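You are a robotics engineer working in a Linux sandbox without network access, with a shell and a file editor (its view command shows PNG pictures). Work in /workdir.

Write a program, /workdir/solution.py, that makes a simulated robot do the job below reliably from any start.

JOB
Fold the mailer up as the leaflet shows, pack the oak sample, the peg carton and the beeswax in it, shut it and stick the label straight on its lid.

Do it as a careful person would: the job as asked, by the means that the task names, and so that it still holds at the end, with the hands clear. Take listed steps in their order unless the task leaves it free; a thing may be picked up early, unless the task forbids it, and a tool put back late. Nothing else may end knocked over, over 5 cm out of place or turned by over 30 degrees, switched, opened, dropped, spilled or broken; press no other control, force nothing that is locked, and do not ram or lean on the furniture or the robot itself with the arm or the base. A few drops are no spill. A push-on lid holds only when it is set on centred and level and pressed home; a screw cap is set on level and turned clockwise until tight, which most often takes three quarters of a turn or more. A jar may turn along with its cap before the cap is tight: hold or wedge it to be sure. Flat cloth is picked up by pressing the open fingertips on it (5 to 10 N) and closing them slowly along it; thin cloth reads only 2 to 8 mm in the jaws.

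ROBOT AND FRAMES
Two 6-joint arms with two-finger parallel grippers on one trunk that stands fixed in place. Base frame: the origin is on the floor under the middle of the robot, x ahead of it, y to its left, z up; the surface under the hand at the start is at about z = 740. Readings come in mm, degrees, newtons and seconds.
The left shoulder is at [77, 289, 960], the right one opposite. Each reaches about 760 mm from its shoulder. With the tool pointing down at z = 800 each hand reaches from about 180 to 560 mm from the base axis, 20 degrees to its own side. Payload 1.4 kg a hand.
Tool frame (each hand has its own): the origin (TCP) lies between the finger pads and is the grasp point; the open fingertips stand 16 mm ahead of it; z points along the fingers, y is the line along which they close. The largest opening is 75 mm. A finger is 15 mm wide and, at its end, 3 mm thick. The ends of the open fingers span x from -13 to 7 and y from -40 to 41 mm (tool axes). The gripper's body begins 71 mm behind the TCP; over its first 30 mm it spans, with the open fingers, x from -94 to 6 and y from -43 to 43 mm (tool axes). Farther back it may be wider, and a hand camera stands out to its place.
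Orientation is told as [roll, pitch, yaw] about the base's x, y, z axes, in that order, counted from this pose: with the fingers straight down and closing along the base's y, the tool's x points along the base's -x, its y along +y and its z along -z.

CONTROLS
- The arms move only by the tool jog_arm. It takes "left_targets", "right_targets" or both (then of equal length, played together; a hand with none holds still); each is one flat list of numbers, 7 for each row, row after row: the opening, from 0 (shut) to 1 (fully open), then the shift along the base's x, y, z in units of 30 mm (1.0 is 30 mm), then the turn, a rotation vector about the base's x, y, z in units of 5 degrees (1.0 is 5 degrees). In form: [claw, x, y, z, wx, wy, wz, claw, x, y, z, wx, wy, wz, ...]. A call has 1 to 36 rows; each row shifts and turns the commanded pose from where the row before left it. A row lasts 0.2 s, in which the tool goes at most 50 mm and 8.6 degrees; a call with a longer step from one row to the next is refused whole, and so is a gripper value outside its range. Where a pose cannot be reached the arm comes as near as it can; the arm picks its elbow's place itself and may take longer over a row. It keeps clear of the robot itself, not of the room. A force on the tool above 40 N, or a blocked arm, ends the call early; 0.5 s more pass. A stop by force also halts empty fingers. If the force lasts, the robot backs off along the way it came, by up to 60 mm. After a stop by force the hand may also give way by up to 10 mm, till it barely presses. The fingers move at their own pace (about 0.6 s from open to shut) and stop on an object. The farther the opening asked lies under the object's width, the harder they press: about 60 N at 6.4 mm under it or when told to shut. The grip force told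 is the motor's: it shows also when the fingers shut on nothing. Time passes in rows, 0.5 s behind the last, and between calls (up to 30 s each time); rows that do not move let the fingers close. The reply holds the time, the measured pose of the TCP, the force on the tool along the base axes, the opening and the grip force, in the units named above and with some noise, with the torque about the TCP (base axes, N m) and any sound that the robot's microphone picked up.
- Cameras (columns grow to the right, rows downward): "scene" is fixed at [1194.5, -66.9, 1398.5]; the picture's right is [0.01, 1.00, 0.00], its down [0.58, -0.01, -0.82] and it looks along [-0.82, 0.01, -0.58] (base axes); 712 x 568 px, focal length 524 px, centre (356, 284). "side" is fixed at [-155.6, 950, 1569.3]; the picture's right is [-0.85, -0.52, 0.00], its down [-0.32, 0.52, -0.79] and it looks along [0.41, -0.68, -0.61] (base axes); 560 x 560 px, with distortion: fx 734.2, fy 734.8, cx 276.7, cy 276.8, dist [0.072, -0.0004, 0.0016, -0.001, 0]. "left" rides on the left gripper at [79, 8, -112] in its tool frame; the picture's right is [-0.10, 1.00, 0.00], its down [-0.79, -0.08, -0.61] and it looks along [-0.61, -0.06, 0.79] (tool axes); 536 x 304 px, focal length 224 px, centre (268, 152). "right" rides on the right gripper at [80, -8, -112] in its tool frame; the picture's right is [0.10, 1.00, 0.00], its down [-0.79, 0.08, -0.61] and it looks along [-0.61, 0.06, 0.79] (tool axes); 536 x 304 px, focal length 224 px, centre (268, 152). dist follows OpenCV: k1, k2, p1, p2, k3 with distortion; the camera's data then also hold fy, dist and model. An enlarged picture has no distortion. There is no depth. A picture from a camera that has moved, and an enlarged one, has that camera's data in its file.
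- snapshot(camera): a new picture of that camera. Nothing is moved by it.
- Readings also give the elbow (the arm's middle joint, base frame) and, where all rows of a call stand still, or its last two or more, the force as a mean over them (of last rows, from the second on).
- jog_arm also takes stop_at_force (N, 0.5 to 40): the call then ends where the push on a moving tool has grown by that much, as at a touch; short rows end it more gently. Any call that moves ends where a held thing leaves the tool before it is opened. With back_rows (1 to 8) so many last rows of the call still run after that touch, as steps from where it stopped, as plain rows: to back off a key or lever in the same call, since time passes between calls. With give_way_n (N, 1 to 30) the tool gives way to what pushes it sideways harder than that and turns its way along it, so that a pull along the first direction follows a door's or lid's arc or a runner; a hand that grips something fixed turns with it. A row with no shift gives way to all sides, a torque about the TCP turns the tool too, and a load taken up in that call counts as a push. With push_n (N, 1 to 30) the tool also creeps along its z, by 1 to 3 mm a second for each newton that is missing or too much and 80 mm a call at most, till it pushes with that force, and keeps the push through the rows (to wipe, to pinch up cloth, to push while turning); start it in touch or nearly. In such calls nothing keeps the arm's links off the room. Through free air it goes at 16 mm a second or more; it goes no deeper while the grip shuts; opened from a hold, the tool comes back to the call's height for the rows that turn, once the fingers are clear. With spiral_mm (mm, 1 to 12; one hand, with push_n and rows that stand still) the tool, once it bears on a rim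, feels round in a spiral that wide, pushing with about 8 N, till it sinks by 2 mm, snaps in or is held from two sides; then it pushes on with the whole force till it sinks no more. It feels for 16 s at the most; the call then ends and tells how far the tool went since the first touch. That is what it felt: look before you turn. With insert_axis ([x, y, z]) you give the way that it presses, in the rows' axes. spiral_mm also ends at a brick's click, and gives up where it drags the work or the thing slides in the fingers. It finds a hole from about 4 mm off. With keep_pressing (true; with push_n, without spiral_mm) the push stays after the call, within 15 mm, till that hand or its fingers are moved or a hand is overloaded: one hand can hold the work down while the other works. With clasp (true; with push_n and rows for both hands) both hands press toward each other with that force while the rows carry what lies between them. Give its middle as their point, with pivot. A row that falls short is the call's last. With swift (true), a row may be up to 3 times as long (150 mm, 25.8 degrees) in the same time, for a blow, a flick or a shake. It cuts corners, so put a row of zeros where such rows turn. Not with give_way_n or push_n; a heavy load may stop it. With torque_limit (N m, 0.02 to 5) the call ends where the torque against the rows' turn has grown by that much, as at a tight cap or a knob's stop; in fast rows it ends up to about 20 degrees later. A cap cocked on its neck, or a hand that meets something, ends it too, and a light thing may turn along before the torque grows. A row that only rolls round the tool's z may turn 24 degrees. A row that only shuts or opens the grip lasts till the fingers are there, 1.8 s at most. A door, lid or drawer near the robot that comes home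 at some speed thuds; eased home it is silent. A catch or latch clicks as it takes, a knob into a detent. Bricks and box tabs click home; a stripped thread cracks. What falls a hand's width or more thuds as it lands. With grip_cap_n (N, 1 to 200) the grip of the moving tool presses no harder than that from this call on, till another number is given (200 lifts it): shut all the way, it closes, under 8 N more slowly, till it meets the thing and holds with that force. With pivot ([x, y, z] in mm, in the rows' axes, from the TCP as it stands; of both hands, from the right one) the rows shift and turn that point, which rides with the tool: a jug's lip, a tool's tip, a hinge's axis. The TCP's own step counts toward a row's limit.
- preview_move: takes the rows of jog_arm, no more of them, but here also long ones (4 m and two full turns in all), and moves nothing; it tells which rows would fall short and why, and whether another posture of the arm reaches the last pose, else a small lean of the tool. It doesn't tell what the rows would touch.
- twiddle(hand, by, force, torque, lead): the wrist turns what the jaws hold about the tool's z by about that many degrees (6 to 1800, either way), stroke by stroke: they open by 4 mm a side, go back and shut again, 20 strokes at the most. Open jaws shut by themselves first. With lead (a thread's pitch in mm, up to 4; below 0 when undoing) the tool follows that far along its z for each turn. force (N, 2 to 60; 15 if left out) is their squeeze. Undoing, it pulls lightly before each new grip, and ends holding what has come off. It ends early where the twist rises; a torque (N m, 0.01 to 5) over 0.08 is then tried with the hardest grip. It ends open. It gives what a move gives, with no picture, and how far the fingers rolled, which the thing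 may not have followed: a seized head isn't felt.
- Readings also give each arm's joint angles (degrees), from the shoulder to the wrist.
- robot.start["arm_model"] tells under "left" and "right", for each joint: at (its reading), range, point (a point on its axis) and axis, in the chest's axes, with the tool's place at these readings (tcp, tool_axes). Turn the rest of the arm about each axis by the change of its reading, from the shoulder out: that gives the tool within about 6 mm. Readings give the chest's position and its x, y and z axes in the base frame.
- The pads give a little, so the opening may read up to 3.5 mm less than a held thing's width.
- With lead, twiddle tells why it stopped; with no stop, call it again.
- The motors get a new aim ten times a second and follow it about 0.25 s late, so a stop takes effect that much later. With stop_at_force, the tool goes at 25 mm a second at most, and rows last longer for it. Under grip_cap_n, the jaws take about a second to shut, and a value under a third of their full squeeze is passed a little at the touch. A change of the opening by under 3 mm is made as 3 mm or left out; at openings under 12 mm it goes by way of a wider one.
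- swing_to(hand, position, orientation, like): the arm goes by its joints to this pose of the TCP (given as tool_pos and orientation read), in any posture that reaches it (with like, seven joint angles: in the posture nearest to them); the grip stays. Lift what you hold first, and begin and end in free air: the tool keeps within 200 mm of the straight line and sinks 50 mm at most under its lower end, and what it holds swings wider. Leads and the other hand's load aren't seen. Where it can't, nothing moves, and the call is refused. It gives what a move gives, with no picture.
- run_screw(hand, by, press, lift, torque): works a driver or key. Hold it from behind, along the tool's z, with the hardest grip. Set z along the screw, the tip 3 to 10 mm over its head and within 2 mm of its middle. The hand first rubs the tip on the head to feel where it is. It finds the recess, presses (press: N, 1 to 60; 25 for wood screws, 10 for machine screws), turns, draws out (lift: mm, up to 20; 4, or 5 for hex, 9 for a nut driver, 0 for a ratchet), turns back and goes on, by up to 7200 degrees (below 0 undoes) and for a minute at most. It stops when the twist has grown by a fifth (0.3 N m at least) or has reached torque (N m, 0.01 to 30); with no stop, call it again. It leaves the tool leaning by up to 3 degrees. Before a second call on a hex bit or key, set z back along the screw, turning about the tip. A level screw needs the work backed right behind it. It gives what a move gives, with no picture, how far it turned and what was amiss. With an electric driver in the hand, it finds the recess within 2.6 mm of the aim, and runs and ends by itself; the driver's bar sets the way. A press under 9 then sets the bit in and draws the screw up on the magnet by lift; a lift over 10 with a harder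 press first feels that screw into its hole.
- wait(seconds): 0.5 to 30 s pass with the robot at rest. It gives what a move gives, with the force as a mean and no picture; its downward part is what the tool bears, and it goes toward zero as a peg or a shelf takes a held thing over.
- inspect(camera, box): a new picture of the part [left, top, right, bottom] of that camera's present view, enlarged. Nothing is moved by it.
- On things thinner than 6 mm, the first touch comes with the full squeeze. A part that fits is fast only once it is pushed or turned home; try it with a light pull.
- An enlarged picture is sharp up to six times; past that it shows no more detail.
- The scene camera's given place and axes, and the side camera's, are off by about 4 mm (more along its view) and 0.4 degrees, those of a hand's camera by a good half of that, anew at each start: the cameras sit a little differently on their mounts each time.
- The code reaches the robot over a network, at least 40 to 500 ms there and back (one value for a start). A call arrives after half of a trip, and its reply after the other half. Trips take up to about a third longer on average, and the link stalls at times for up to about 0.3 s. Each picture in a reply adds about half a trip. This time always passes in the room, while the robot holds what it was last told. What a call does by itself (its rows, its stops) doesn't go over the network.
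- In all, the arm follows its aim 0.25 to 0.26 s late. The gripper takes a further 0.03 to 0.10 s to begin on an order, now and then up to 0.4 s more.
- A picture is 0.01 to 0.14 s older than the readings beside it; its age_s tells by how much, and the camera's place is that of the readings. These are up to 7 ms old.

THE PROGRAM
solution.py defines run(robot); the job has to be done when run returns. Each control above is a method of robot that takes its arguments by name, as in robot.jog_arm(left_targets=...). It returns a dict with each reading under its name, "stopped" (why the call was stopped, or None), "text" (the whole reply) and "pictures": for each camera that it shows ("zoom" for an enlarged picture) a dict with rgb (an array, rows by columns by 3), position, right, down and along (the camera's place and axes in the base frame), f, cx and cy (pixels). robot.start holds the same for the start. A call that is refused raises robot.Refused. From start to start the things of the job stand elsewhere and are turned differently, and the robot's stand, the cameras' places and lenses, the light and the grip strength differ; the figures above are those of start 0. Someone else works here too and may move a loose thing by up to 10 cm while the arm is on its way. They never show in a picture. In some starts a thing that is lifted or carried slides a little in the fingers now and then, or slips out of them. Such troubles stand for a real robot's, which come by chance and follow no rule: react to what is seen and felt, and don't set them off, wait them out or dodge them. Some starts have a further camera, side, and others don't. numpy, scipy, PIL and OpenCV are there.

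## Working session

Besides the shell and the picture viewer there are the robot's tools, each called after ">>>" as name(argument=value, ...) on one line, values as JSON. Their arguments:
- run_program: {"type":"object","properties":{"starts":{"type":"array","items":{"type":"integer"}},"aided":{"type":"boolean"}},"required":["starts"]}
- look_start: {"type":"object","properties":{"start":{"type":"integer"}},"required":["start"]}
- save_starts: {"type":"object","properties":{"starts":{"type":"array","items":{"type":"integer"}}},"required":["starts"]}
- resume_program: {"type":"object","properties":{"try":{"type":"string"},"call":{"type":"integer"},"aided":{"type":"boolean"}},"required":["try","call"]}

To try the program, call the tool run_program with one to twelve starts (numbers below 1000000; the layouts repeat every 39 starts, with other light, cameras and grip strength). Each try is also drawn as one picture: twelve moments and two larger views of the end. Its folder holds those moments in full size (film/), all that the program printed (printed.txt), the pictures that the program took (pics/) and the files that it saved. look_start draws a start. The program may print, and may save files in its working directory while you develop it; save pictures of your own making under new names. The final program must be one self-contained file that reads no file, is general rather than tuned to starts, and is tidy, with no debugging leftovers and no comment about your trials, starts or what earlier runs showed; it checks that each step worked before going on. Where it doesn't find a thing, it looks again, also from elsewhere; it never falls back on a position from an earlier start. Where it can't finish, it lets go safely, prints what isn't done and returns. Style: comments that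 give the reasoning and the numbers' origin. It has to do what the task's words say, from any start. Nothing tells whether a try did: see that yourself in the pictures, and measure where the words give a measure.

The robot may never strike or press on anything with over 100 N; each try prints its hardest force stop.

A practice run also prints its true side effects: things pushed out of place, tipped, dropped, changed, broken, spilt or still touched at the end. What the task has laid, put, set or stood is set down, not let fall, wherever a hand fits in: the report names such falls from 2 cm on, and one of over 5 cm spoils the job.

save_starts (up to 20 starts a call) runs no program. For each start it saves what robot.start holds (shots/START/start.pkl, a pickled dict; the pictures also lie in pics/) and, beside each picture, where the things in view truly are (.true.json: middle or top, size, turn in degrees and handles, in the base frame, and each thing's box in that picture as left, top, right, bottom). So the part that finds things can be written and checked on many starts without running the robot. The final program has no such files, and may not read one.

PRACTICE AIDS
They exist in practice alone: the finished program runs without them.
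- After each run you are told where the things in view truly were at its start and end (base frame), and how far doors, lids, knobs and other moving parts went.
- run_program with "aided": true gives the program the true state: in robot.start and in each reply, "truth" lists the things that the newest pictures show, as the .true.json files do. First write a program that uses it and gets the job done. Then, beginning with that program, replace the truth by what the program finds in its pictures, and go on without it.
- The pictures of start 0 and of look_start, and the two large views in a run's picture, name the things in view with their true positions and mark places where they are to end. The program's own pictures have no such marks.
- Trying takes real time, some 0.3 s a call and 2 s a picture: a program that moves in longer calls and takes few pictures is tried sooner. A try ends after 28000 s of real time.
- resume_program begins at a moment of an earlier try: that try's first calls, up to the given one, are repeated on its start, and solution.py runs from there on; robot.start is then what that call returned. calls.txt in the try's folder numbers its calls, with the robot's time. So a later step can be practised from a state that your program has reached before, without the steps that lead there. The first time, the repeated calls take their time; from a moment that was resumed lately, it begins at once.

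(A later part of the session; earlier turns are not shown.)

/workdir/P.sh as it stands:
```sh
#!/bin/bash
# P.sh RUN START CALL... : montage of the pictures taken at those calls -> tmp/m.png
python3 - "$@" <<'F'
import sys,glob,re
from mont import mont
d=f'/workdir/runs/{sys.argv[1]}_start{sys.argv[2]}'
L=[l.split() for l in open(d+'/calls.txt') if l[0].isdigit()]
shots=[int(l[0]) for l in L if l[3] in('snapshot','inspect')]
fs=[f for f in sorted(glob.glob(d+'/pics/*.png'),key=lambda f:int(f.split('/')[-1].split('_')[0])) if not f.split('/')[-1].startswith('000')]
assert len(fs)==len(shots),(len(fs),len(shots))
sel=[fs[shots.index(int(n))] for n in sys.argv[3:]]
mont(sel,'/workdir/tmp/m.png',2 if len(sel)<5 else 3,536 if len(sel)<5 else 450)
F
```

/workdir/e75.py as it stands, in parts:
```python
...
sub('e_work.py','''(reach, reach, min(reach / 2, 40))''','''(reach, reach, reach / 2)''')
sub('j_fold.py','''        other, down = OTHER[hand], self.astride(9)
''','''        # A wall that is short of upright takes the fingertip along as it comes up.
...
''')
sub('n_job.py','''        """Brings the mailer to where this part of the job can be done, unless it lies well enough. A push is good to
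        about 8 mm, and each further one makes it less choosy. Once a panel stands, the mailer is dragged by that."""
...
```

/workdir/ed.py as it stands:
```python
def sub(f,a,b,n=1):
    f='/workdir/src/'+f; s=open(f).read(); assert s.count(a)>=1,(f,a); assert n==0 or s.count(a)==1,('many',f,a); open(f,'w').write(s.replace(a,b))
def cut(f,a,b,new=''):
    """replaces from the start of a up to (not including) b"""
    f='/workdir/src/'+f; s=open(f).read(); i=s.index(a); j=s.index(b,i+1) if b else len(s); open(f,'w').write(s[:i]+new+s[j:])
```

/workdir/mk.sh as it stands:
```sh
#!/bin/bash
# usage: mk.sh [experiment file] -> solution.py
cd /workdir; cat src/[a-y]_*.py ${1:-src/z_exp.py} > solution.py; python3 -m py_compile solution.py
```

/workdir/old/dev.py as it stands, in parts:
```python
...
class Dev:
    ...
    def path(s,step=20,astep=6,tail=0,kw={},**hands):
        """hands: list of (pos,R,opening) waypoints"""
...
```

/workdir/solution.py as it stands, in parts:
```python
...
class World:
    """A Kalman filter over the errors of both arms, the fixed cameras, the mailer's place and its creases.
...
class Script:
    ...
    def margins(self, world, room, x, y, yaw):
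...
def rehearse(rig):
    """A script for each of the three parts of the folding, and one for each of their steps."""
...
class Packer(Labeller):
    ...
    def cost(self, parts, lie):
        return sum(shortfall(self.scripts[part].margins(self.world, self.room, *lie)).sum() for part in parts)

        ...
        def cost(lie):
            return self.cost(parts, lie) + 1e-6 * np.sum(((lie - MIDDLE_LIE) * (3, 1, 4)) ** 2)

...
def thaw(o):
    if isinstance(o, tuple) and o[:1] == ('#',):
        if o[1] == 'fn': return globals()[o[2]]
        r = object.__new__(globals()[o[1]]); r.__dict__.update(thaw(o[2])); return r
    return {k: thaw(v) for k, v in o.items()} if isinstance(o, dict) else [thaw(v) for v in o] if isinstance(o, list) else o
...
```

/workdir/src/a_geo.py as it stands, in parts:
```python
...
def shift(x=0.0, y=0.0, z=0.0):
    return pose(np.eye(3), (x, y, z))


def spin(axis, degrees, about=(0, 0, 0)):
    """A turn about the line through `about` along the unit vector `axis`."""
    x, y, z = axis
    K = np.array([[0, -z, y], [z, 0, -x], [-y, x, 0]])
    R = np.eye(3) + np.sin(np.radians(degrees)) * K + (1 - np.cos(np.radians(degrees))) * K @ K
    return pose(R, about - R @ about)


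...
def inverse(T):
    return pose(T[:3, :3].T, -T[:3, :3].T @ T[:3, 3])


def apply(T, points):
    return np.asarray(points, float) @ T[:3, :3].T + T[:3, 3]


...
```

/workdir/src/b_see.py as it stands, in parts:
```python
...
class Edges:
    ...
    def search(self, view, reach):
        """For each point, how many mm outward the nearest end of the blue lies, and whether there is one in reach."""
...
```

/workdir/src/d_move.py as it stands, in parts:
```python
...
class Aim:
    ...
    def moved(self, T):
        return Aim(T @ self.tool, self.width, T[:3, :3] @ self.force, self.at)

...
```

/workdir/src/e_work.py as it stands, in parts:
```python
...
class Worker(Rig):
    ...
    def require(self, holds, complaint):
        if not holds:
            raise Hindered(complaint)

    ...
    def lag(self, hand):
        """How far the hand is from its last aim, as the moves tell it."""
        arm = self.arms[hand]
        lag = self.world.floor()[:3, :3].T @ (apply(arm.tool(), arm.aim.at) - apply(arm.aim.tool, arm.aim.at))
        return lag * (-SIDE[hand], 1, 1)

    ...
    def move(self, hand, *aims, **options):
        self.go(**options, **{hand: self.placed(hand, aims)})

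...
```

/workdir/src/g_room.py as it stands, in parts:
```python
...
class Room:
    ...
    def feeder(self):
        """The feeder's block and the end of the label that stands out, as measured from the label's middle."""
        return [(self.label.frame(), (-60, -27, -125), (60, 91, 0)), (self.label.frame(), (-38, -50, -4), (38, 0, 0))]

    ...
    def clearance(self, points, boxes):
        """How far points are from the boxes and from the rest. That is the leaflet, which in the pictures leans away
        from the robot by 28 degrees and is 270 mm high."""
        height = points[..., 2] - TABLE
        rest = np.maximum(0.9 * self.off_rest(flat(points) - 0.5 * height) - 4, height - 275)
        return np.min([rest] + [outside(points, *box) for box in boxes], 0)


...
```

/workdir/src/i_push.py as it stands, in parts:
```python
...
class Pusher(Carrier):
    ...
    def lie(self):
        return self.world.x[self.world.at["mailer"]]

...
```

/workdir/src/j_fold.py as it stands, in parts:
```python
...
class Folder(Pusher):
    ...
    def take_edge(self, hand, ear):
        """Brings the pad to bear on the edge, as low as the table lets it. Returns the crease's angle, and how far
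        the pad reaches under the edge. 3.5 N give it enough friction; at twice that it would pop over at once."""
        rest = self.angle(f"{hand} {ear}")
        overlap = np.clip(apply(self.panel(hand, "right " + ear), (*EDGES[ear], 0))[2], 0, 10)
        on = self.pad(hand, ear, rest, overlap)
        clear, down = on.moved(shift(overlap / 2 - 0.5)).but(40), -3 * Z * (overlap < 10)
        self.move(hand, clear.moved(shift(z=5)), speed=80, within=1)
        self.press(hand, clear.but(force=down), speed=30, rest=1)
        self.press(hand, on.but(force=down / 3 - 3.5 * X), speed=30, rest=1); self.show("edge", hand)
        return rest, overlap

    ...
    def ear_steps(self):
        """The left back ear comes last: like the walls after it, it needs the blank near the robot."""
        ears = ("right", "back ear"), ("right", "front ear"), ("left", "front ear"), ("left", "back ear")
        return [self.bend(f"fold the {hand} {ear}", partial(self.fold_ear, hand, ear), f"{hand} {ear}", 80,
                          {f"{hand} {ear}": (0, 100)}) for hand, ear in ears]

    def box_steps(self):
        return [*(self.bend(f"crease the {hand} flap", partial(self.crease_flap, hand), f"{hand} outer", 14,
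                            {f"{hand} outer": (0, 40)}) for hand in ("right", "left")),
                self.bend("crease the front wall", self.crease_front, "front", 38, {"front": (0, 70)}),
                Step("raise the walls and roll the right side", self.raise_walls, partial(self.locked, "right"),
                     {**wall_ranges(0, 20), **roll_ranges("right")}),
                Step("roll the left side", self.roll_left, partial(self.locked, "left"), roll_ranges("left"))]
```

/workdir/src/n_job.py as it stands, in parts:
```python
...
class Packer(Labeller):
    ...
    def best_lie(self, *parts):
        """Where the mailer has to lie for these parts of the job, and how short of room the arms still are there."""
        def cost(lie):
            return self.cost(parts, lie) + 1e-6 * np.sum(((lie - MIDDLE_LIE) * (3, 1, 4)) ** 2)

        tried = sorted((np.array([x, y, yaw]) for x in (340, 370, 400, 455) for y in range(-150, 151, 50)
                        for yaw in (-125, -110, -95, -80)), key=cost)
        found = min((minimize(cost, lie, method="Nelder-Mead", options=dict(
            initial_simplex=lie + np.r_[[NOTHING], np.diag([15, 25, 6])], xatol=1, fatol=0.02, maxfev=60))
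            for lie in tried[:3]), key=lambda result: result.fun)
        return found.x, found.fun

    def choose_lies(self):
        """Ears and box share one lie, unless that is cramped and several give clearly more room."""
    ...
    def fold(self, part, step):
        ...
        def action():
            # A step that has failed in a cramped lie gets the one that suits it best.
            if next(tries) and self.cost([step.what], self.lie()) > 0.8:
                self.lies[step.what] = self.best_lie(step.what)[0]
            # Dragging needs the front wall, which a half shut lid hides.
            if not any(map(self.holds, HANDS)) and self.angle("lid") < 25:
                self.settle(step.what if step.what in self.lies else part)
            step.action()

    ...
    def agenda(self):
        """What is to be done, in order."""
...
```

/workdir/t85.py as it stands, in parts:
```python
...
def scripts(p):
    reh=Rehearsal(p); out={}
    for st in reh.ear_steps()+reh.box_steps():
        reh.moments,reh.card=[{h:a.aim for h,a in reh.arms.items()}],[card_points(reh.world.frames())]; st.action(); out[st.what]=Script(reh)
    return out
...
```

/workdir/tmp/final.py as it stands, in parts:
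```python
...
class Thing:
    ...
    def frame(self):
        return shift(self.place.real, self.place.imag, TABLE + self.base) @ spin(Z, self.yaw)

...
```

```bash
cd /workdir; cat src/m_plan.py; sed -n 1,200p src/g_room.py | grep -n "def clearance\|def feeder\|def plan\|def hand_margins\|def boxes" -A22 | cut -d- -f2- | cut -c1-150 | head -120
```

```text
# ---------------------------------------------------------------- choosing where to fold

# The middle of both arms' reach, with the lid away from the robot.
MIDDLE_LIE = np.array([390.0, 0, -90])


class Rehearsal(Shutter):
    """Goes through the moves without the robot, with the mailer at the origin, and notes where hands and card get
    to. All goes well here: hands are where they should be, and tabs click at once."""

    def __init__(self, rig):
        self.world = World(rig.robot.start)
        self.arms = {hand: Arm(self.world, hand, rig.robot.start) for hand in HANDS}
        for hand, arm in self.arms.items():
            arm.aim = self.placed(hand, [PARKED])[0]
        self.moments, self.card, self.aside = [], [], set()
        self.clicks, self.curled, self.offsets = 0, {}, dict.fromkeys(HANDS, 0)

    def play(self, paths, *_, **options):
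        self.aside -= set(paths)
        for k in range(max(map(len, paths.values()))):
            now = {hand: arm.aim for hand, arm in self.arms.items() if hand not in self.aside}
            ends = {**now, **{hand: path[min(k, len(path) - 1)] for hand, path in paths.items()}}
            changes = [between(now[hand].tool, ends[hand].tool) / (30, 30, 30, 15, 15, 15) for hand in paths]
            count = int(np.abs(changes).max()) + 1
            self.moments += [{hand: now[hand].toward(ends[hand], (i + 1) / count) for hand in now}
                             for i in range(count)]
            for hand in paths:
                self.arms[hand].aim = ends[hand]
        self.card.append(card_points(self.world.frames()))
        self.clicks += 2

    def go(self, speed=None, within=None, **paths):
        self.play(paths)

    def insist(self, hand, path, *_, **options):
        self.play({hand: path})

    def route(self, hand, goal, height):
        return [raised_to(self.arms[hand].aim.but(force=NOTHING), TABLE + height), goal]

    def stand_by(self, *hands):
        self.park(*hands)
        self.aside |= set(hands)

    def lag(self, hand):
        return NOTHING

    def survey(self, *_, **options):
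        pass

    def require(self, holds, complaint):
        pass

    def show(self, *_):
        pass


class Script:
    """The room that a rehearsal needs, wherever the mailer lies: each hand's poses, the 40 moments at which the arms
    are nearest to each other, and the lowest points that hands and card sweep."""

    def __init__(self, moments, card):
        def distinct(hands, moments):
            moments = [moment for moment in moments if all(hand in moment for hand in hands)]
            tools = np.array([[moment[hand].tool for hand in hands] for moment in moments])
            keep = thinned((tools[..., :3, :] * (60, 60, 60, 1)).reshape(len(tools), -1), 15)
            return [(tools[keep, k], widths_of([moments[i][hand] for i in keep])) for k, hand in enumerate(hands)]

        def underside(points):
            points = points[np.argsort(points[:, 2])]
            return points[thinned(points[:, :2], 10)]

        def swept(moments):
            points = [hand_points(*distinct([hand], moments)[0])[0].reshape(-1, 3) for hand in HANDS]
            return underside(np.vstack(points))

        self.poses = {hand: distinct([hand], moments)[0] for hand in HANDS}
        pairs = distinct(HANDS, moments)
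        lie = shift(*MIDDLE_LIE[:2]) @ spin(Z, MIDDLE_LIE[2])
        nearest = np.argsort(arms_apart(*[(lie @ tools, widths) for tools, widths in pairs]))[:40]
        self.pairs = [(tools[nearest], widths[nearest]) for tools, widths in pairs]
        self.hands = swept(moments)
        # The robot checks the commanded pose, which lies some 1.5 mm farther for each newton.
        self.commanded = swept([{hand: one.moved(shift(*1.5 * one.force)).but(OPEN) for hand, one in moment.items()}
                                for moment in moments])
        self.card = underside(np.vstack(card))

    def margins(self, world, room, x, y, yaw):
        lie = shift(x, y) @ spin(Z, yaw)
        hands, card = apply(lie, self.hands), apply(lie, self.card)
        tips = hands[hands[:, 2] < TABLE + 5]
        return np.r_[room.clearance(hands, room.feeder()).min() / 14, room.clearance(card, room.feeder()).min() / 12,
                     off_body(apply(lie, self.commanded)).min() / 16, -room.off_table(flat(tips)).max(initial=-99) / 12,
                     arms_apart(*[(lie @ tools, widths) for tools, widths in self.pairs]).min() / 25,
                     np.ravel([arm_margins(world, room, hand, lie @ self.poses[hand][0]).min(1) for hand in HANDS])]


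def rehearse(rig):
    """A script for each of the three parts of the folding, and one for each of their steps."""
    rehearsal, scripts = Rehearsal(rig), {}
    parts = {"ears": rehearsal.ear_steps(), "box": rehearsal.box_steps(), "lid": rehearsal.lid_steps()}
    for part, moves in parts.items():
        rehearsal.moments, rehearsal.card = [], []
        for step in moves:
            moments, card = len(rehearsal.moments), len(rehearsal.card)
            step.action()
            scripts[step.what] = Script(rehearsal.moments[moments:], rehearsal.card[card:])
        scripts[part] = Script(rehearsal.moments, rehearsal.card)
    return scripts
155:    def plan(self, low, tall):
        """Distances from the goods less `low`, or from the taller things less `tall`, whichever is smaller."""
        def near(boxes, z):
            return Plan(np.min([outside(solid(TABLE_GRID, TABLE + z), *box) for box in boxes], 0) < 1).distance

        plan = Plan(self.blank)
        plan.distance = np.minimum(near(self.boxes(self.goods), 8) - low,
                                   np.minimum(near(self.feeder(), 73), self.off_rest.distance) - tall)
        return plan

165:    def feeder(self):
        """The feeder's block and the end of the label that stands out, as measured from the label's middle."""
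        return [(self.label.frame(), (-60, -27, -125), (60, 91, 0)), (self.label.frame(), (-38, -50, -4), (38, 0, 0))]

169:    def boxes(self, goods):
        """Boxes are a frame and two corners in it. These reach into the table, so that nothing passes under them."""
        return [(good.frame(), good.size * (-0.5, -0.5, -3), good.size * (0.5, 0.5, 1)) for good in goods]

173:    def clearance(self, points, boxes):
        """How far points are from the boxes and from the rest. That is the leaflet, which in the pictures leans away
        from the robot by 28 degrees and is 270 mm high."""
        height = points[..., 2] - TABLE
        rest = np.maximum(0.9 * self.off_rest(flat(points) - 0.5 * height) - 4, height - 275)
        return np.min([rest] + [outside(points, *box) for box in boxes], 0)


def arm_margins(world, room, hand, tools):
    """For each pose, how well the joints stay in range and the arm keeps clear; 1 is enough, 0 is at the limit.
    Here and in all other margins, the divisor is about how far the plan may be off."""
    q, balls = postures(hand, tools)
    low, high = (world.chains[hand].limits + world.x[world.at[hand, "joints"], None]).T
    return np.array([np.minimum(q - low, high - q).min(1) / 8 + 0.2,
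                     (room.clearance(balls, room.feeder()) - ARM_RADII).min(1) / 15,
                     (off_body(balls) - ARM_RADII).min(1) / 25 + 0.5])


# ---------------------------------------------------------------- looking round

# x, y, z, the camera's bearing and the lean, for the left hand; the right one mirrors them. Together they show all of
# the table that is in reach, from postures unlike enough to tell the joints' errors apart.
LOOKOUTS = ((310, 400, 920, 180, (-3, 0)), (380, 480, 900, 105, (0, 0)), (440, 270, 900, 160, (-12, 0)),
```

```bash
cd /workdir; grep -n "def shortfall" -A6 src/*.py | cut -c1-170; grep -n "def hand_points" -B22 -A16 src/*.py | cut -d- -f3- | cut -c1-150; ls ckpt | grep -E "^(222|354|393|312|183)_(look|make)"; cat > t99.py <<'E'
import sys,glob,pickle,os
os.environ['V']='1'
import numpy as np
import solution as S
from solution import *
def load(n,name='look-round'):
    f=sorted(glob.glob(f'ckpt/{n}_{name}_*.pkl'),key=os.path.getmtime)[-1]
    c=pickle.load(open(f,'rb')); st=pickle.load(open(f'ckpt/start{n}.pkl','rb'))
    class R: start=st; Refused=RuntimeError
    p=object.__new__(Packer); p.robot=R; p.world=World(st); p.world.__dict__.update(c['world']); p.__dict__.update(thaw(c['dev']))
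    p.say=lambda *a:None
    p.scripts=rehearse(p); return p
if __name__=='__main__':
  for n in sys.argv[1:]:
    p=load(int(n)); print(n,'label',np.round(p.room.label.place),round(p.room.label.yaw))
    for k,l in p.lies.items():
        print(f'{k[:26]:26}',l,p.scripts[k].margins(p.world,p.room,*l),round(p.cost([k],l),2))
E
export OMP_NUM_THREADS=1; python3 t99.py 222 354
```

```text
src/h_carry.py:12:def shortfall(margins):
src/h_carry.py-13-    """The cost of a margin under 1. All plans are chosen by sums of these, with small terms to break ties."""
src/h_carry.py-14-    return np.maximum(1 - margins, 0) ** 2
src/h_carry.py-15-
src/h_carry.py-16-
src/h_carry.py-17-class Carrier(Finder):
src/h_carry.py-18-    """The goods stand on the left, so the left hand carries them."""
                      for a, b in zip(corners, corners[1:])])


def box_edges(xs, ys, zs):
    return np.vstack([strung(*[(xs[i], ys[j], z) for i, j in ((0, 0), (0, 1), (1, 1), (1, 0), (0, 0))]) for z in zs])


def thinned(points, cell):
    """The index of the first point in each cell."""
    return np.unique(np.round(points / cell), axis=0, return_index=True)[1]


# The hand's edges in tool axes, from the task's figures and the pictures; a finger's y counts from its pad.
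FINGER = strung((7, 0, -62), (7, 0, 16), (7, 4, 16), (7, 8, -10), (7, 28, -62), (-60, 28, -62), (-98, 10, -62),
                (-98, 0, -45), (-56, 0, -27), (-33, 0, -10), (-8.5, 0, 16), (-8.5, 4, 16), (-15, 8, -10),
                (-60, 28, -62))
PALM = np.vstack([box_edges((-94, 6), (-43, 43), (-62, -101)), box_edges((64, 96), (-22, 22), (-98, -130)),
                  strung((6, 0, -105), (64, 0, -105))])
# Balls that fill the wrist (2), its motor (4) and the forearm (7), as thick as the pictures show them.
ARM_RADII = np.array([33] * 2 + [37] * 4 + [40] * 7)


src/g_room.py:31:def hand_points(tools, widths):
    """Points on the hand for each of its poses, and how far behind the fingertips each is."""
    finger = FINGER + np.multiply.outer(np.broadcast_to(widths, len(tools)), Y / 2)[:, None]
    points = np.hstack([finger, finger * (1, -1, 1), np.broadcast_to(PALM, (len(tools), *PALM.shape))])
    return points @ tools[:, :3, :3].transpose(0, 2, 1) + tools[:, None, :3, 3], 16 - points[0, :, 2]


def postures(hand, tools):
    """Joint angles and the arm's balls for many poses at once. The lengths are those of robot.start["arm_model"]:
    shoulder, upper arm and forearm work in one upright plane, which also holds the wrist's middle."""
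    def dot(a, b):
        return (a * b).sum(-1)

    def normal(a):
        return a / np.linalg.norm(a, axis=-1, keepdims=True)

    def angle(y, x):
183_look-round_70.6.pkl
183_make-room_107.9.pkl
222_look-round_57.6.pkl
222_make-room_83.7.pkl
312_look-round_59.1.pkl
312_make-room_85.4.pkl
354_look-round_68.4.pkl
354_make-room_178.4.pkl
393_look-round_58.9.pkl
393_make-room_156.2.pkl
222 label (376-244j) -99
fold the right back ear    [ 341.5   43.2 -115.1] [0.2 1.  2.4 8.2 2.  1.  7.8 4.7 4.2 3.2 2.8] 0.61
fold the right front ear   [ 341.5   43.2 -115.1] [ 4.9  1.  -0.5  2.7  1.9  1.  10.5  4.4  3.6  9.1  1.6] 2.27
fold the left front ear    [ 341.5   43.2 -115.1] [ 5.2  1.   1.6  8.2  1.9  1.  10.7  4.2  4.2  8.5  1.7] 0.0
fold the left back ear     [ 341.5   43.2 -115.1] [1.  1.  2.4 8.2 2.  0.7 1.1 4.5 4.2 6.3 2.8] 0.08
crease the right flap      [ 341.5   43.2 -115.1] [ 0.9  1.   0.5  8.2  1.3  1.  10.7  3.6  2.8  5.6  2. ] 0.24
crease the left flap       [ 362.1   21.2 -110.4] [ 2.2  1.1  1.4  8.2  1.1  1.9  3.9  4.4  4.7 10.3  3.3] 0.0
crease the front wall      [ 362.1   21.2 -110.4] [2.3 1.1 1.2 8.2 1.1 0.8 6.4 4.1 3.3 7.3 3.3] 0.03
raise the walls and roll t [ 362.1   21.2 -110.4] [1.1 1.1 0.7 8.2 0.8 1.9 6.7 4.  2.7 5.4 1.8] 0.1
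roll the left side         [ 362.1   21.2 -110.4] [ 2.3  5.1  4.3  8.2  1.9  1.9  5.5  4.4  4.7 10.2  3.3] 0.0
lid                        [390.    0.2 -90.1] [ 1.5  5.8  4.4  8.2  0.9  2.7 11.4  1.2  2.8  6.1  3.1] 0.01
354 label (236-311j) -66
fold the right back ear    [ 456.4 -111.8  -97.7] [ 3.2  1.2 12.3  8.2  2.   1.1  5.7  4.5  1.  10.6  4.6] 0.0
fold the right front ear   [ 456.4 -111.8  -97.7] [0.9 1.2 5.6 8.2 1.9 3.5 8.5 4.5 4.1 3.8 4.2] 0.0
fold the left front ear    [ 428.  -123.3  -93.1] [ 1.   1.   5.4  8.2  1.9  3.8 11.7  4.4  3.1  4.8  4.2] 0.0
fold the left back ear     [ 362.2 -100.   -80.7] [1.8 0.3 6.5 8.2 2.  3.  6.1 4.4 2.  5.5 4.6] 0.54
crease the right flap      [ 362.2 -100.   -80.7] [0.1 0.3 0.8 8.2 1.1 3.1 5.9 4.3 2.  7.4 4.7] 1.49
crease the left flap       [ 362.2 -100.   -80.7] [ 1.8  0.3  0.6  8.2  1.3  6.2 13.8  4.3  2.   7.2  3.8] 0.7
crease the front wall      [ 362.2 -100.   -80.7] [-0.1  0.3  1.7  8.2  1.3  1.7 10.5  4.4  2.   5.5  3.1] 1.66
raise the walls and roll t [ 362.2 -100.   -80.7] [ 0.4  0.3  1.5  8.2  1.4  2.1 10.1  4.7  2.   3.9  2.5] 0.9
roll the left side         [ 362.2 -100.   -80.7] [ 1.7  2.7  2.5  8.2  1.3  3.7 13.5  3.4  2.   9.4  4.9] 0.0
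lid                        [389.9  -0.5 -90. ] [ 3.6  9.6  4.4  8.2  0.9  2.9 12.7  1.2  3.2  5.6  3.1] 0.01
```

```bash
cd /workdir; grep -n "    def go" -A44 src/d_move.py | cut -d- -f2- | cut -c1-150; cat > t100.py <<'E'
from t99 import *
p=load(222,'make-room')
k='fold the right back ear'
for l in ([340,38,-115.4],[291,48,-113],[308,42,-101],[320,60,-115],[330,60,-118]):
    print(l,p.scripts[k].margins(p.world,p.room,*l),round(p.cost([k],np.array(l)),2))
for k in [s.what for s in p.ear_steps()+p.box_steps()][:5]:
    l,c=p.best_lie(k); print(k,l,round(c,2),p.scripts[k].margins(p.world,p.room,*l))
k='fold the right back ear'
s=p.scripts[k]; lie=shift(344,40)@spin(Z,-116); h=apply(lie,s.hands); d=p.room.clearance(h,p.room.feeder()); o=np.argsort(d)[:6]
print(d[o]); print(s.hands[o]); print(apply(inverse(p.room.label.frame()),h[o]))
E
export OMP_NUM_THREADS=1; python3 t100.py; ./P.sh 084 222 86 97 109 121
```

```text
241:    def go(self, speed=170, within=None, **paths):
        """Through free air; with `within`, it corrects till the fingertips are so many mm from the last aims."""
        for _ in range(4):
            for hand in paths:
                self.arms[hand].restart()
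            self.play(paths, speed, rest=1 if within else 0)
            for hand in paths:
                self.arms[hand].learn()
            paths = {hand: path[-1:] for hand, path in paths.items() if within and np.linalg.norm(
                apply(self.arms[hand].tool(), path[-1].at) - apply(path[-1].tool, path[-1].at)) > within}
            if not paths:
                break

    def anchor(self, hand):
        """A stop leaves the commanded pose unknown; in free air, a swing to where the hand is sets it anew."""
        arm = self.arms[hand]
        turn = Rotation.from_matrix(arm.told[:3, :3] @ np.diag([-1.0, 1, -1])).as_euler("xyz", degrees=True)
        arm.command, arm.adrift = arm.told, False
        arm.read(self.call("swing_to", hand=hand, position=arm.told[:3, 3].tolist(), orientation=turn.tolist()))

    def push(self, speed=50, rest=0, **options):
        """In touch with something: the lag tells nothing about the joints' friction then."""
        return self.play({hand: options.pop(hand) for hand in HANDS if hand in options}, speed, rest, **options)

    def steady_view(self, hand):
        """A nearly straight arm goes on settling for a second, by degrees that the readings don't show."""
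        self.arms[hand].read(self.call("wait", seconds=1.2))
        return self.view(hand)

    def view(self, name, picture=None):
        """A camera's new picture (or a given one), with its corrected pose and the part that the hands hide."""
        view = View(picture or self.call("snapshot", camera=name)["pictures"][name])
        view.name = name
        if name in HANDS:
            view.q, view.way = self.arms[name].q, self.arms[name].way
        self.world.place(view)
        view.hidden = np.maximum(*(hand_mask(view, arm.tool(), arm.width) for arm in self.arms.values()))
        return view
[340, 38, -115.4] [-0.1  1.4  2.3  8.2  2.   1.   8.1  4.7  4.1  3.   2.6] 1.12
[291, 48, -113] [ 0.3  1.8  0.3  8.2  2.   1.3 11.2  4.4  3.5  3.7  1.6] 1.04
[308, 42, -101] [ 1.2  0.7  3.2  8.2  2.   2.8 11.9  4.3  4.5  4.   2.8] 0.06
[320, 60, -115] [0.6 0.3 1.2 8.2 2.  0.7 9.  4.5 4.1 3.7 2.7] 0.71
[330, 60, -118] [0.3 0.7 1.2 8.2 2.  0.3 8.1 4.6 4.2 3.5 2.8] 0.94
fold the right back ear [ 356.7   45.6 -115.9] 0.62 [0.3 0.9 3.2 8.2 2.  0.8 6.9 4.7 4.6 3.2 3.3]
fold the right front ear [ 383.7   32.3 -114.5] 1.76 [ 2.7  1.  -0.3  6.3  1.9  1.1  8.1  4.6  4.3  7.3  2.6]
fold the left front ear [ 383.4   29.5 -114.7] 0.01 [2.7 1.  4.3 8.2 1.9 1.2 8.1 4.4 5.  6.6 3. ]
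fold the left back ear [ 345.1   27.2 -111.1] 0.03 [1.1 1.2 3.4 8.2 2.  1.  1.3 4.7 4.3 5.5 2.8]
crease the right flap [ 353.6   34.  -117.7] 0.08 [0.9 1.  0.9 8.2 1.3 0.8 9.1 3.9 2.8 5.5 2. ]
[-0.1  1.   3.1  3.1  3.7  3.8]
[[187.3 125.5 814.2]
 [181.6 140.5 810. ]
 [186.1 148.  818.1]
 [186.1 136.8 818.1]
 [181.6 157.5 818.7]
 [181.1 170.9 818.8]]
[[-59.9 -11.1  -0.8]
 [-61.    4.9  -5. ]
 [-54.6  10.8   3.1]
 [-57.8   0.1   3.1]
 [-56.1  21.1   3.7]
 [-52.7  34.1   3.8]]
```

View /workdir/tmp/m.png

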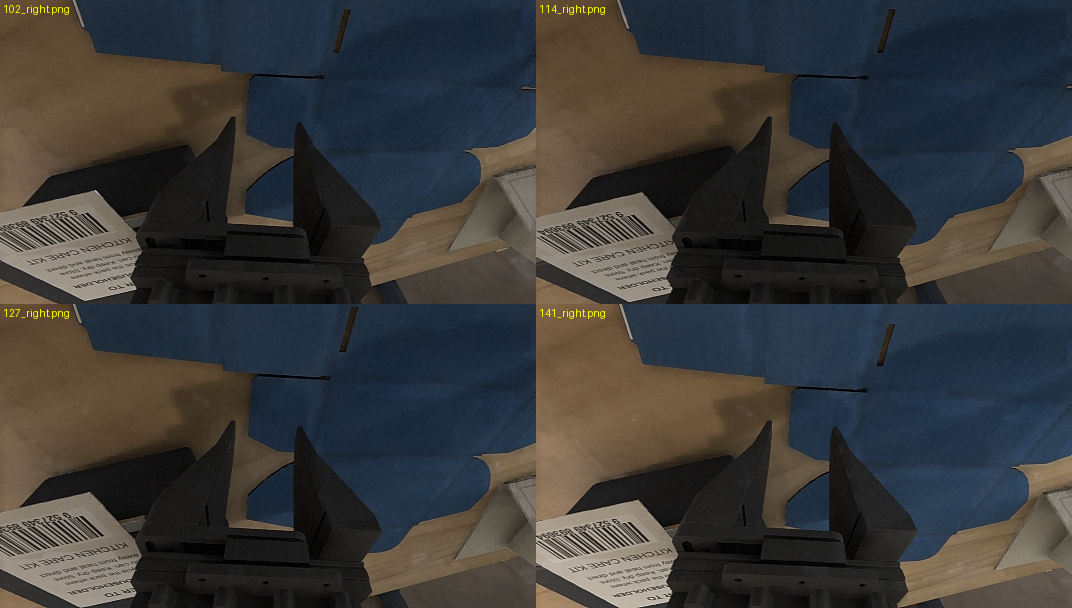

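```bash
cd /workdir; cp -r src bak/src_084; cat runs/08[014]_start*/log.txt | grep -E " edge: " | python3 -c "
import sys,re,numpy as np
E=[]
for l in sys.stdin:
    m=re.search(r'edge: \w \[([^\]]*)\] err\[([^\]]*)\]',l); p=list(map(int,m.group(1).split())); e=list(map(int,m.group(2).split()))
    if abs(p[0])<180: E.append(e)
E=np.array(E); n=np.linalg.norm(E,axis=1); print(len(E),np.percentile(n,[50,90,99]),np.sort(n)[-14:].round(1))"
python3 - <<'E'
from ed import *
sub('n_job.py','for x in (340, 370, 400, 455) for y in range(-150, 151, 50)','for x in (310, 340, 370, 400, 455) for y in range(-150, 151, 50)')
sub('n_job.py','for lie in tried[:3])','for lie in tried[:4])')
sub('n_job.py','self.cost([step.what], self.lie()) > 0.8:','self.cost([step.what], self.lie()) > 0.5:')
sub('j_fold.py','''        self.move(hand, clear.moved(shift(z=5)), speed=80, within=1)
''','''        self.move(hand, clear.moved(shift(z=5)), speed=80, within=1)
        self.require(np.linalg.norm(self.lag(hand)) < 10, "something is in the hand's way")
''')
E
./mk.sh; cat > t101.py <<'E'
from t99 import *
import time
n=int(sys.argv[1]); p=load(n); old=dict(p.lies); t=time.time(); p.choose_lies(); out=[f'== {n} {time.time()-t:.0f}s']
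def tell(lies):
    last=None; o=[]
    for k,l in lies.items():
        m=p.scripts[k].margins(p.world,p.room,*l)
        o.append((f'\n   {l} ' if last is None or np.abs(l-last).max()>0 else '')+f'{p.cost([k],l):.1f}({m[0]:.1f})'); last=l
    return ' '.join(o)
print(out[0],'\n old',tell(old),'\n new',tell(p.lies))
E
nproc; ls ckpt | grep look-round | awk -F_ '$1>=160' | tr '\n' ' '
```

```text
257 [ 3.31662479  5.09901951 17.98858036] [ 5.9  6.2  6.2  8.1  8.3 11.  11.4 11.7 12.  14.1 17.  19.2 28.8 35.7]
2
160_look-round_35.2.pkl 161_look-round_34.0.pkl 162_look-round_32.1.pkl 163_look-round_43.5.pkl 164_look-round_34.8.pkl 165_look-round_39.0.pkl 166_look-round_40.9.pkl 167_look-round_41.7.pkl 168_look-round_39.6.pkl 169_look-round_37.1.pkl 170_look-round_35.6.pkl 171_look-round_30.9.pkl 172_look-round_59.1.pkl 173_look-round_47.3.pkl 174_look-round_39.2.pkl 175_look-round_32.7.pkl 176_look-round_33.8.pkl 183_look-round_70.6.pkl 195_look-round_46.4.pkl 196_look-round_37.9.pkl 198_look-round_37.3.pkl 199_look-round_48.1.pkl 222_look-round_57.6.pkl 234_look-round_38.1.pkl 237_look-round_46.8.pkl 273_look-round_56.1.pkl 276_look-round_59.4.pkl 312_look-round_59.1.pkl 315_look-round_69.3.pkl 354_look-round_68.4.pkl 393_look-round_58.9.pkl 
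```

```bash
cd /workdir; grep -E " edge: " runs/08[014]_start*/log.txt | python3 -c "
import sys,re,numpy as np
for l in sys.stdin:
    m=re.search(r'edge: \w \[([^\]]*)\] err\[([^\]]*)\]',l); p=list(map(int,m.group(1).split())); e=list(map(int,m.group(2).split()))
    if abs(p[0])<180 and np.linalg.norm(e)>8: print(l[5:170].rstrip())"; export OMP_NUM_THREADS=1; (for n in 222 312 164 166 168 170; do python3 t101.py $n; done > tmp/a.txt 2>&1 &  for n in 354 196 199 172 174 176; do python3 t101.py $n; done > tmp/b.txt 2>&1; wait); cat tmp/a.txt tmp/b.txt
```

```text
080_start195/log.txt:159 t=278 edge: l [-141   87    8] err[ 2 -1  8] w32.7 g2 F[-10  -7  -1] M=354,-156,741,-90,0 lbe=8 rbe=90 rfe=93
080_start198/log.txt:378 t=542 edge: r [117 -80   6] err[-27   8   6] w32.1 g0 F[-2  2 -1] M=324,30,741,-110,0 rfe=3 lbe=2
081_start173/log.txt:65 t=114 edge: r [139  88  11] err[-4  0 11] w32.3 g1 F[  6 -13   0] M=412,17,741,-86,0 rbe=13
084_start196/log.txt:171 t=259 edge: l [-132  -88   -1] err[12  0 -1] w31.9 g0 F[-1 -2 -1] M=399,50,741,-96,0 rfe=92 rbe=92
084_start196/log.txt:190 t=281 edge: l [-136  -87   -1] err[ 8  1 -1] w31.9 g0 F[-3 -2 -1] M=399,50,741,-96,0 rfe=92 rbe=92
084_start196/log.txt:201 t=294 edge: l [-129  -86    0] err[14  2  0] w31.9 g0 F[ 0 -2 -2] M=399,50,741,-96,0 rfe=92 rbe=92
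084_start196/log.txt:220 t=316 edge: l [-132  -87    0] err[11  1  0] w31.9 g0 F[-1  0 -2] M=399,50,741,-96,0 rfe=92 rbe=92
084_start196/log.txt:241 t=348 edge: l [-132  -85    0] err[11  3  0] w31.9 g0 F[ 0  4 -4] M=394,49,741,-97,0 rfe=89 rbe=92
084_start222/log.txt:92 t=151 edge: r [113 100  13] err[-31  12  13] w31.8 g0 F[ 2 -2  1] M=344,40,741,-116,0
084_start222/log.txt:104 t=162 edge: r [126  94   3] err[-18   6   3] w32.6 g1 F[ 8 -5 13] M=344,39,741,-116,0
084_start222/log.txt:116 t=173 edge: r [128  93   3] err[-16   5   3] w31.8 g0 F[ 4 -3 17] M=344,39,741,-116,0
Still running in the background as job /tmp/bash_jobs.1000/e12244ad0432 (pid 16760).
```

```bash
cd /workdir; cat tmp/a.txt tmp/b.txt | cut -c1-170
```

```text
== 222 273s 
 old 
   [ 341.5   43.2 -115.1] 0.6(0.2) 2.3(4.9) 0.0(5.2) 0.1(1.0) 0.2(0.9) 
   [ 362.1   21.2 -110.4] 0.0(2.2) 0.0(2.3) 0.1(1.1) 0.0(2.3) 
   [390.    0.2 -90.1] 0.0(1.5) 
 new 
   [ 341.5   43.2 -115.1] 0.6(0.2) 2.3(4.9) 0.0(5.2) 0.1(1.0) 0.2(0.9) 
   [ 362.1   21.2 -110.4] 0.0(2.2) 0.0(2.3) 0.1(1.1) 0.0(2.3) 
   [390.    0.2 -90.1] 0.0(1.5)
== 312 259s 
 old 
   [ 362.8 -149.2  -88.1] 0.0(2.7) 0.0(5.0) 0.1(5.1) 0.0(2.8) 
   [340.2 -97.7 -93.9] 0.2(2.5) 0.3(8.3) 0.1(8.3) 0.1(2.9) 0.0(8.3) 
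   [389.9   0.2 -90.1] 0.0(6.7) 
 new 
   [ 359.4 -145.5  -89.3] 0.0(2.8) 0.0(5.5) 0.1(5.7) 0.0(3.3) 
   [340.2 -97.7 -93.9] 0.2(2.5) 0.3(8.3) 0.1(8.3) 0.1(2.9) 0.0(8.3) 
   [389.9   0.2 -90.1] 0.0(6.7)
== 164 5s 
 old 
   [394.5  51.9 -96.6] 0.0(6.2) 0.0(1.9) 
   [389.9  -0.5 -90. ] 0.0(2.6) 
 new 
   [394.5  51.9 -96.6] 0.0(6.2) 0.0(1.9) 
   [389.9  -0.2 -89.9] 0.0(2.6)
== 166 6s 
 old 
   [373.5 -36.5 -89.9] 0.0(9.9) 0.0(7.0) 
   [389.9  -0.3 -89.9] 0.0(8.6) 
 new 
   [371.9 -56.4 -87.5] 0.0(8.9) 0.0(5.7) 
   [389.9  -0.3 -89.9] 0.0(8.6)
== 168 198s 
 old 
   [ 374.1 -117.1  -89.6] 0.0(1.6) 
   [ 337.4 -105.9  -79.3] 0.2(1.0) 
   [389.9  -0.5 -90. ] 0.0(6.6) 
 new 
   [ 359.3 -108.5  -90.8] 0.1(2.3) 0.7(0.5) 
   [389.9  -0.2 -89.9] 0.0(6.6)
== 170 4s 
 old 
   [394.2  54.8 -96.3] 0.0(6.5) 0.0(1.9) 
   [389.9  -0.5 -90. ] 0.0(2.7) 
 new 
   [392.8  54.3 -96.9] 0.0(6.6) 0.0(2.1) 
   [389.9  -0.2 -89.9] 0.0(2.7)
== 354 278s 
 old 
   [ 456.4 -111.8  -97.7] 0.0(3.2) 0.0(0.9) 
   [ 428.  -123.3  -93.1] 0.0(1.0) 
   [ 362.2 -100.   -80.7] 0.5(1.8) 1.5(0.1) 0.7(1.8) 1.7(-0.1) 0.9(0.4) 0.0(1.7) 
   [389.9  -0.5 -90. ] 0.0(3.6) 
 new 
   [ 456.4 -111.8  -97.7] 0.0(3.2) 0.0(0.9) 
   [ 428.  -123.3  -93.1] 0.0(1.0) 
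   [ 362.2 -100.   -80.7] 0.5(1.8) 1.5(0.1) 0.7(1.8) 1.7(-0.1) 0.9(0.4) 0.0(1.7) 
   [389.9  -0.2 -89.9] 0.0(3.6)
== 196 7s 
 old 
   [394.4  49.9 -97.4] 0.0(3.7) 0.0(1.0) 
   [389.9  -0.5 -90. ] 0.0(2.4) 
 new 
   [394.1  49.7 -97.3] 0.0(3.7) 0.0(1.0) 
   [389.9  -0.2 -89.9] 0.0(2.4)
== 199 5s 
 old 
   [370.6 -70.8 -86.8] 0.0(6.4) 0.1(2.1) 
   [390.2   0.2 -90. ] 0.0(6.7) 
 new 
   [370.6 -70.8 -86.8] 0.0(6.4) 0.1(2.1) 
   [390.2   0.2 -90. ] 0.0(6.7)
== 172 6s 
 old 
   [383.6 -44.8 -94.7] 0.0(4.4) 0.0(1.0) 
   [390.2   0.2 -90. ] 0.0(5.2) 
 new 
   [387.1 -89.6 -85.6] 0.0(1.0) 0.0(1.0) 
   [390.1  -0.1 -89.9] 0.0(5.2)
== 174 6s 
 old 
   [371.5 -72.4 -87.6] 0.0(2.6) 0.0(1.1) 
   [389.9   0.2 -90.1] 0.0(5.6) 
 new 
   [371.5 -72.4 -87.6] 0.0(2.6) 0.0(1.1) 
   [390.1  -0.1 -89.9] 0.0(5.5)
== 176 6s 
 old 
   [391.3 -10.9 -87.4] 0.0(5.8) 0.0(1.5) 
   [389.9  -0.5 -90. ] 0.0(4.0) 
 new 
   [391.3 -10.9 -87.4] 0.0(5.8) 0.0(1.5) 
   [389.9  -0.2 -89.9] 0.0(4.0)
```

```bash
cd /workdir; python3 - <<'E'
from ed import *
sub('m_plan.py','''        return np.r_[room.clearance(hands, room.feeder()).min() / 14, room.clearance(card, room.feeder()).min() / 12,
''','''        # A hand that meets the feeder can't do its step at all, so its last 5 mm count as none.
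        return np.r_[(room.clearance(hands, room.feeder()).min() - 5) / 9,
                     room.clearance(card, room.feeder()).min() / 12,
''')
E
./mk.sh; export OMP_NUM_THREADS=1; (python3 t101.py 222 > tmp/a.txt 2>&1 & python3 t101.py 354 > tmp/b.txt 2>&1; wait); cat tmp/a.txt tmp/b.txt | cut -c1-170; grep -B12 -A3 "^ *517 " runs/084_start393/log.txt | cut -c1-170
```

```text
== 222 200s 
 old 
   [ 341.5   43.2 -115.1] 1.5(-0.2) 2.3(7.1) 0.0(7.5) 0.1(1.0) 0.3(0.9) 
   [ 362.1   21.2 -110.4] 0.0(2.8) 0.0(3.1) 0.1(1.2) 0.0(3.1) 
   [390.    0.2 -90.1] 0.0(1.8) 
 new 
   [310.8  26.6 -95.4] 0.0(1.0) 2.3(2.8) 
   [ 341.2   42.9 -115. ] 0.0(7.5) 0.1(1.0) 0.3(0.9) 
   [ 362.1   21.2 -110.4] 0.0(2.8) 0.0(3.1) 0.1(1.2) 0.0(3.1) 
   [390.    0.2 -90.1] 0.0(1.8)
== 354 205s 
 old 
   [ 456.4 -111.8  -97.7] 0.0(4.5) 0.0(0.9) 
   [ 428.  -123.3  -93.1] 0.0(1.0) 
   [ 362.2 -100.   -80.7] 0.5(2.3) 2.8(-0.5) 0.7(2.3) 3.3(-0.6) 1.4(0.1) 0.0(2.1) 
   [389.9  -0.5 -90. ] 0.0(5.0) 
 new 
   [ 456.  -110.7  -97.6] 0.0(4.5) 0.0(0.9) 
   [ 315.5   32.1 -111.6] 0.1(6.2) 0.0(2.5) 
   [ 418.4 -108.5  -94.1] 0.3(1.1) 0.2(2.7) 
   [364.1 -84.4 -84.2] 1.2(0.6) 1.1(1.2) 0.0(2.0) 
   [389.9  -0.2 -89.9] 0.0(5.1)
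   look 492 134/265 [ 367.7 -100.8  -79.1] fr=91 ba=89 li=-29 rfe=96 rbe=91 ro=90 rt=90 ri=90 lfe=99 lbe=94 lo=20 | M=369,-101,741,-79,0 lbe=93 lfe=94 rwt=80 low=19 rfe=9
495 t=801 home: r [87 -3 71] err[ 0 -3 -1] w0.0 g39 F[ 0  2 15] M=368,-101,741,-79,0 rwt=90 riw=89 row=90 lbe=93 lfe=94 rfe=90 rbe=90 low=19
   look 501 175/390 [ 364.9 -101.2  -79.7] fr=91 ba=89 li=-29 rfe=96 rbe=91 ro=90 rt=90 ri=90 lfe=99 lbe=94 lo=20 | M=368,-101,741,-79,0 rwt=90 low=19 row=90 rfe=90 riw=8
== raise the walls and roll the right side done at call 502 t=810
508 t=818 steady: r [83 -2 72] err[-3 -5 -1] w67.7 g0 F[ 5 -2 23] M=368,-101,741,-79,0 rwt=90 row=90 riw=89 rfe=90 rbe=90 fw=89 bw=88
510 t=825 upright: l [-91 -10 136] err[3 2 6] w74.9 g0 F[-4 -4 -1] M=368,-101,741,-79,0 rwt=90 liw=7 row=90 riw=89 rfe=90 rbe=90 lwt=8 low=84
511 t=828 level: l [-39 -18  74] err[-5  1 -1] w71.1 g0 F[-1  1  3] M=368,-101,741,-79,0 rwt=90 lwt=86 liw=12 lfe=92 low=87 row=90 riw=89 rfe=90 lbe=91 rbe=90
512 t=829 45: l [-55 -17  39] err[-5  2 -2] w49.5 g0 F[0 0 1] M=368,-101,741,-79,0 lfe=89 rwt=90 low=88 liw=58 lwt=85 row=90 riw=89 lbe=89 rfe=90 rbe=90
513 t=830 72: l [-64 -17  36] err[5 2 6] w28.1 g1 F[-4 -3  1] M=368,-101,741,-79,0 lfe=89 rwt=90 liw=64 low=89 lwt=91 row=90 riw=89 lbe=89 rfe=90 rbe=90
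514 t=832 pinched 0: l [-83 -17  34] err[6 2 3] w21.5 g15 F[-4 -3  2] M=368,-101,741,-79,0 lfe=90 rwt=90 liw=66 low=89 lwt=96 row=90 riw=89 lbe=90 rfe=90 rbe=90
515 t=835 pinched 13: l [-85 -18  35] err[3 1 4] w15.4 g28 F[8 4 4] M=368,-101,741,-79,0 lfe=90 rwt=90 liw=100 low=89 lwt=72 row=90 riw=89 lbe=90 rfe=90 rbe=90
516 t=837 pinched 13: l [-86 -18  35] err[3 1 4] w15.1 g55 F[8 3 3] M=368,-101,741,-79,0 lfe=90 rwt=90 liw=100 low=89 lwt=72 row=90 riw=89 lbe=90 rfe=90 rbe=90
   517 ['stopped in row 5 (right hand): the force on the tool passed its limit at 58 N (the readings are from after the stop); the commanded pose is now the measured one'
   518 [('stops so far', '1, the hardest at 58 N')]
518 t=840 pinched 0: l [-93 -19  34] err[-5  0  3] w8.5 g55 F[-8 -4  5] M=367,-95,741,-79,0 lfe=90 rwt=90 liw=106 low=90 lwt=74 row=90 riw=89 lbe=90 rfe=90 rbe=90
   519 [('stops so far', '1, the hardest at 58 N')]
```

```bash
cd /workdir; cp bak/src_084/m_plan.py src/m_plan.py; cat > tmp/short.py <<'E'
def stages(d):
    return d.agenda()[:8]
E
./mk.sh tmp/short.py; diff -r src bak/src_084 | head -40
```

```text
diff -r src/j_fold.py bak/src_084/j_fold.py
53d52
<         self.require(np.linalg.norm(self.lag(hand)) < 10, "something is in the hand's way")
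diff -r src/n_job.py bak/src_084/n_job.py
23c23
<         tried = sorted((np.array([x, y, yaw]) for x in (310, 340, 370, 400, 455) for y in range(-150, 151, 50)
---
>         tried = sorted((np.array([x, y, yaw]) for x in (340, 370, 400, 455) for y in range(-150, 151, 50)
27c27
<             for lie in tried[:4]), key=lambda result: result.fun)
---
>             for lie in tried[:3]), key=lambda result: result.fun)
184c184
<             if next(tries) and self.cost([step.what], self.lie()) > 0.5:
---
>             if next(tries) and self.cost([step.what], self.lie()) > 0.8:
```

>>> resume_program(try="runs/084_start222", call=47, aided=true)

```text
start 222: the program ran to its end; ended at 762 s after 446 calls; force stops 0; side effects: none; picture: runs/085_start222/film.png
truly, at the start (base frame, mm): mailer middle [291.0, 48.0, 741.0], turned -113.0 degrees; oak sample middle [350.0, 464.0, 748.0], turned -171.0 degrees; mailer inside top [295.0, 47.0, 743.0], turned -113.0 degrees; peg carton middle [472.0, 260.0, 748.0], turned 117.0 degrees; beeswax middle [307.0, 375.0, 748.0], turned 157.0 degrees; label middle [378.0, -246.0, 815.0], turned -99.0 degrees; mailer right outer wall middle [240.0, -69.0, 741.0], turned to -0.0 degrees (shut 90.0, open 0.0); mailer front wall middle [205.0, 85.0, 741.0], turned to 0.0 degrees (shut 90.0, open 0.0); mailer back wall middle [377.0, 11.0, 741.0], turned to -0.0 degrees (shut 90.0, open 0.0); mailer right front ear middle [160.0, -22.0, 741.0], turned to -0.0 degrees (shut 90.0, open 0.0); mailer right back ear middle [330.0, -95.0, 741.0], turned to 0.0 degrees (shut 90.0, open 0.0); mailer right wall top middle [225.0, -104.0, 741.0], turned to 0.0 degrees (shut 90.0, open 0.0); mailer left outer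 wall middle [342.0, 166.0, 741.0], turned to -0.0 degrees (shut 90.0, open 0.0); mailer right inner wall middle [211.0, -138.0, 741.0], turned to 0.0 degrees (shut 90.0, open 0.0); mailer left front ear middle [252.0, 192.0, 741.0], turned to -0.0 degrees (shut 90.0, open 0.0); mailer left back ear middle [422.0, 119.0, 741.0], turned to 0.0 degrees (shut 90.0, open 0.0)
truly, at the end (base frame, mm): mailer middle [369.0, 18.0, 742.0], turned -111.0 degrees; oak sample middle [350.0, 464.0, 748.0], turned -171.0 degrees; mailer inside top [372.0, 17.0, 743.0], turned -111.0 degrees; peg carton middle [503.0, 323.0, 748.0], turned 135.0 degrees; beeswax middle [307.0, 375.0, 748.0], turned 157.0 degrees; label middle [378.0, -246.0, 815.0], turned -99.0 degrees; mailer right inner wall middle [299.0, -167.0, 777.0], turned to 1.0 degrees (shut 90.0, open 0.0); mailer left inner wall middle [439.0, 204.0, 772.0], turned to 0.4 degrees (shut 90.0, open 0.0); mailer left wall top middle [426.0, 171.0, 761.0], turned to 0.1 degrees (shut 90.0, open 0.0); mailer right wall top middle [312.0, -134.0, 764.0], turned to 0.9 degrees (shut 90.0, open 0.0); mailer left outer wall middle [413.0, 137.0, 751.0], turned to 15.9 degrees (shut 90.0, open 0.0); mailer right outer wall middle [324.0, -100.0, 752.0], turned to 18.3 degrees (shut 90.0, open 0.0); mailer left front ear middle [314.0, 134.0, 768.0], turned to 91.3 degrees (shut 90.0, open 0.0); label feeder middle [411.0, -251.0, 777.0], turned -99.0 degrees; mailer right front ear middle [251.0, -33.0, 768.0], turned to 91.5 degrees (shut 90.0, open 0.0); mailer left back ear middle [486.0, 70.0, 768.0], turned to 90.7 degrees (shut 90.0, open 0.0)
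truly, parts that move: mailer right outer wall turns from 90 (shut) to 0 (open) degrees: -0 at the start, -5.9 to 48.2 on the way, 18.3 at the end; mailer front wall turns from 90 (shut) to 0 (open) degrees: 0 at the start, -1.5 to 0.5 on the way, 0 at the end; mailer back wall turns from 90 (shut) to 0 (open) degrees: -0 at the start, -0.5 to 1.1 on the way, -0 at the end; mailer right front ear turns from 90 (shut) to 0 (open) degrees: -0 at the start, -0 to 172 on the way, 91.5 at the end; mailer right back ear turns from 90 (shut) to 0 (open) degrees: 0 at the start, 0 to 172 on the way, 88.8 at the end; mailer right wall top turns from 90 (shut) to 0 (open) degrees: 0 at the start, -2.1 to 9 on the way, 0.9 at the end; mailer left outer wall turns from 90 (shut) to 0 (open) degrees: -0 at the start, -4.2 to 46.5 on the way, 15.9 at the end; mailer right inner wall turns from 90 (shut) to 0 (open) degrees: 0 at the start, -1.9 to 8.3 on the way, 1 at the end
Trying to fold the right back ear: something is in the hand's way
Trying to fold the right front ear: the right front ear did not come up
```

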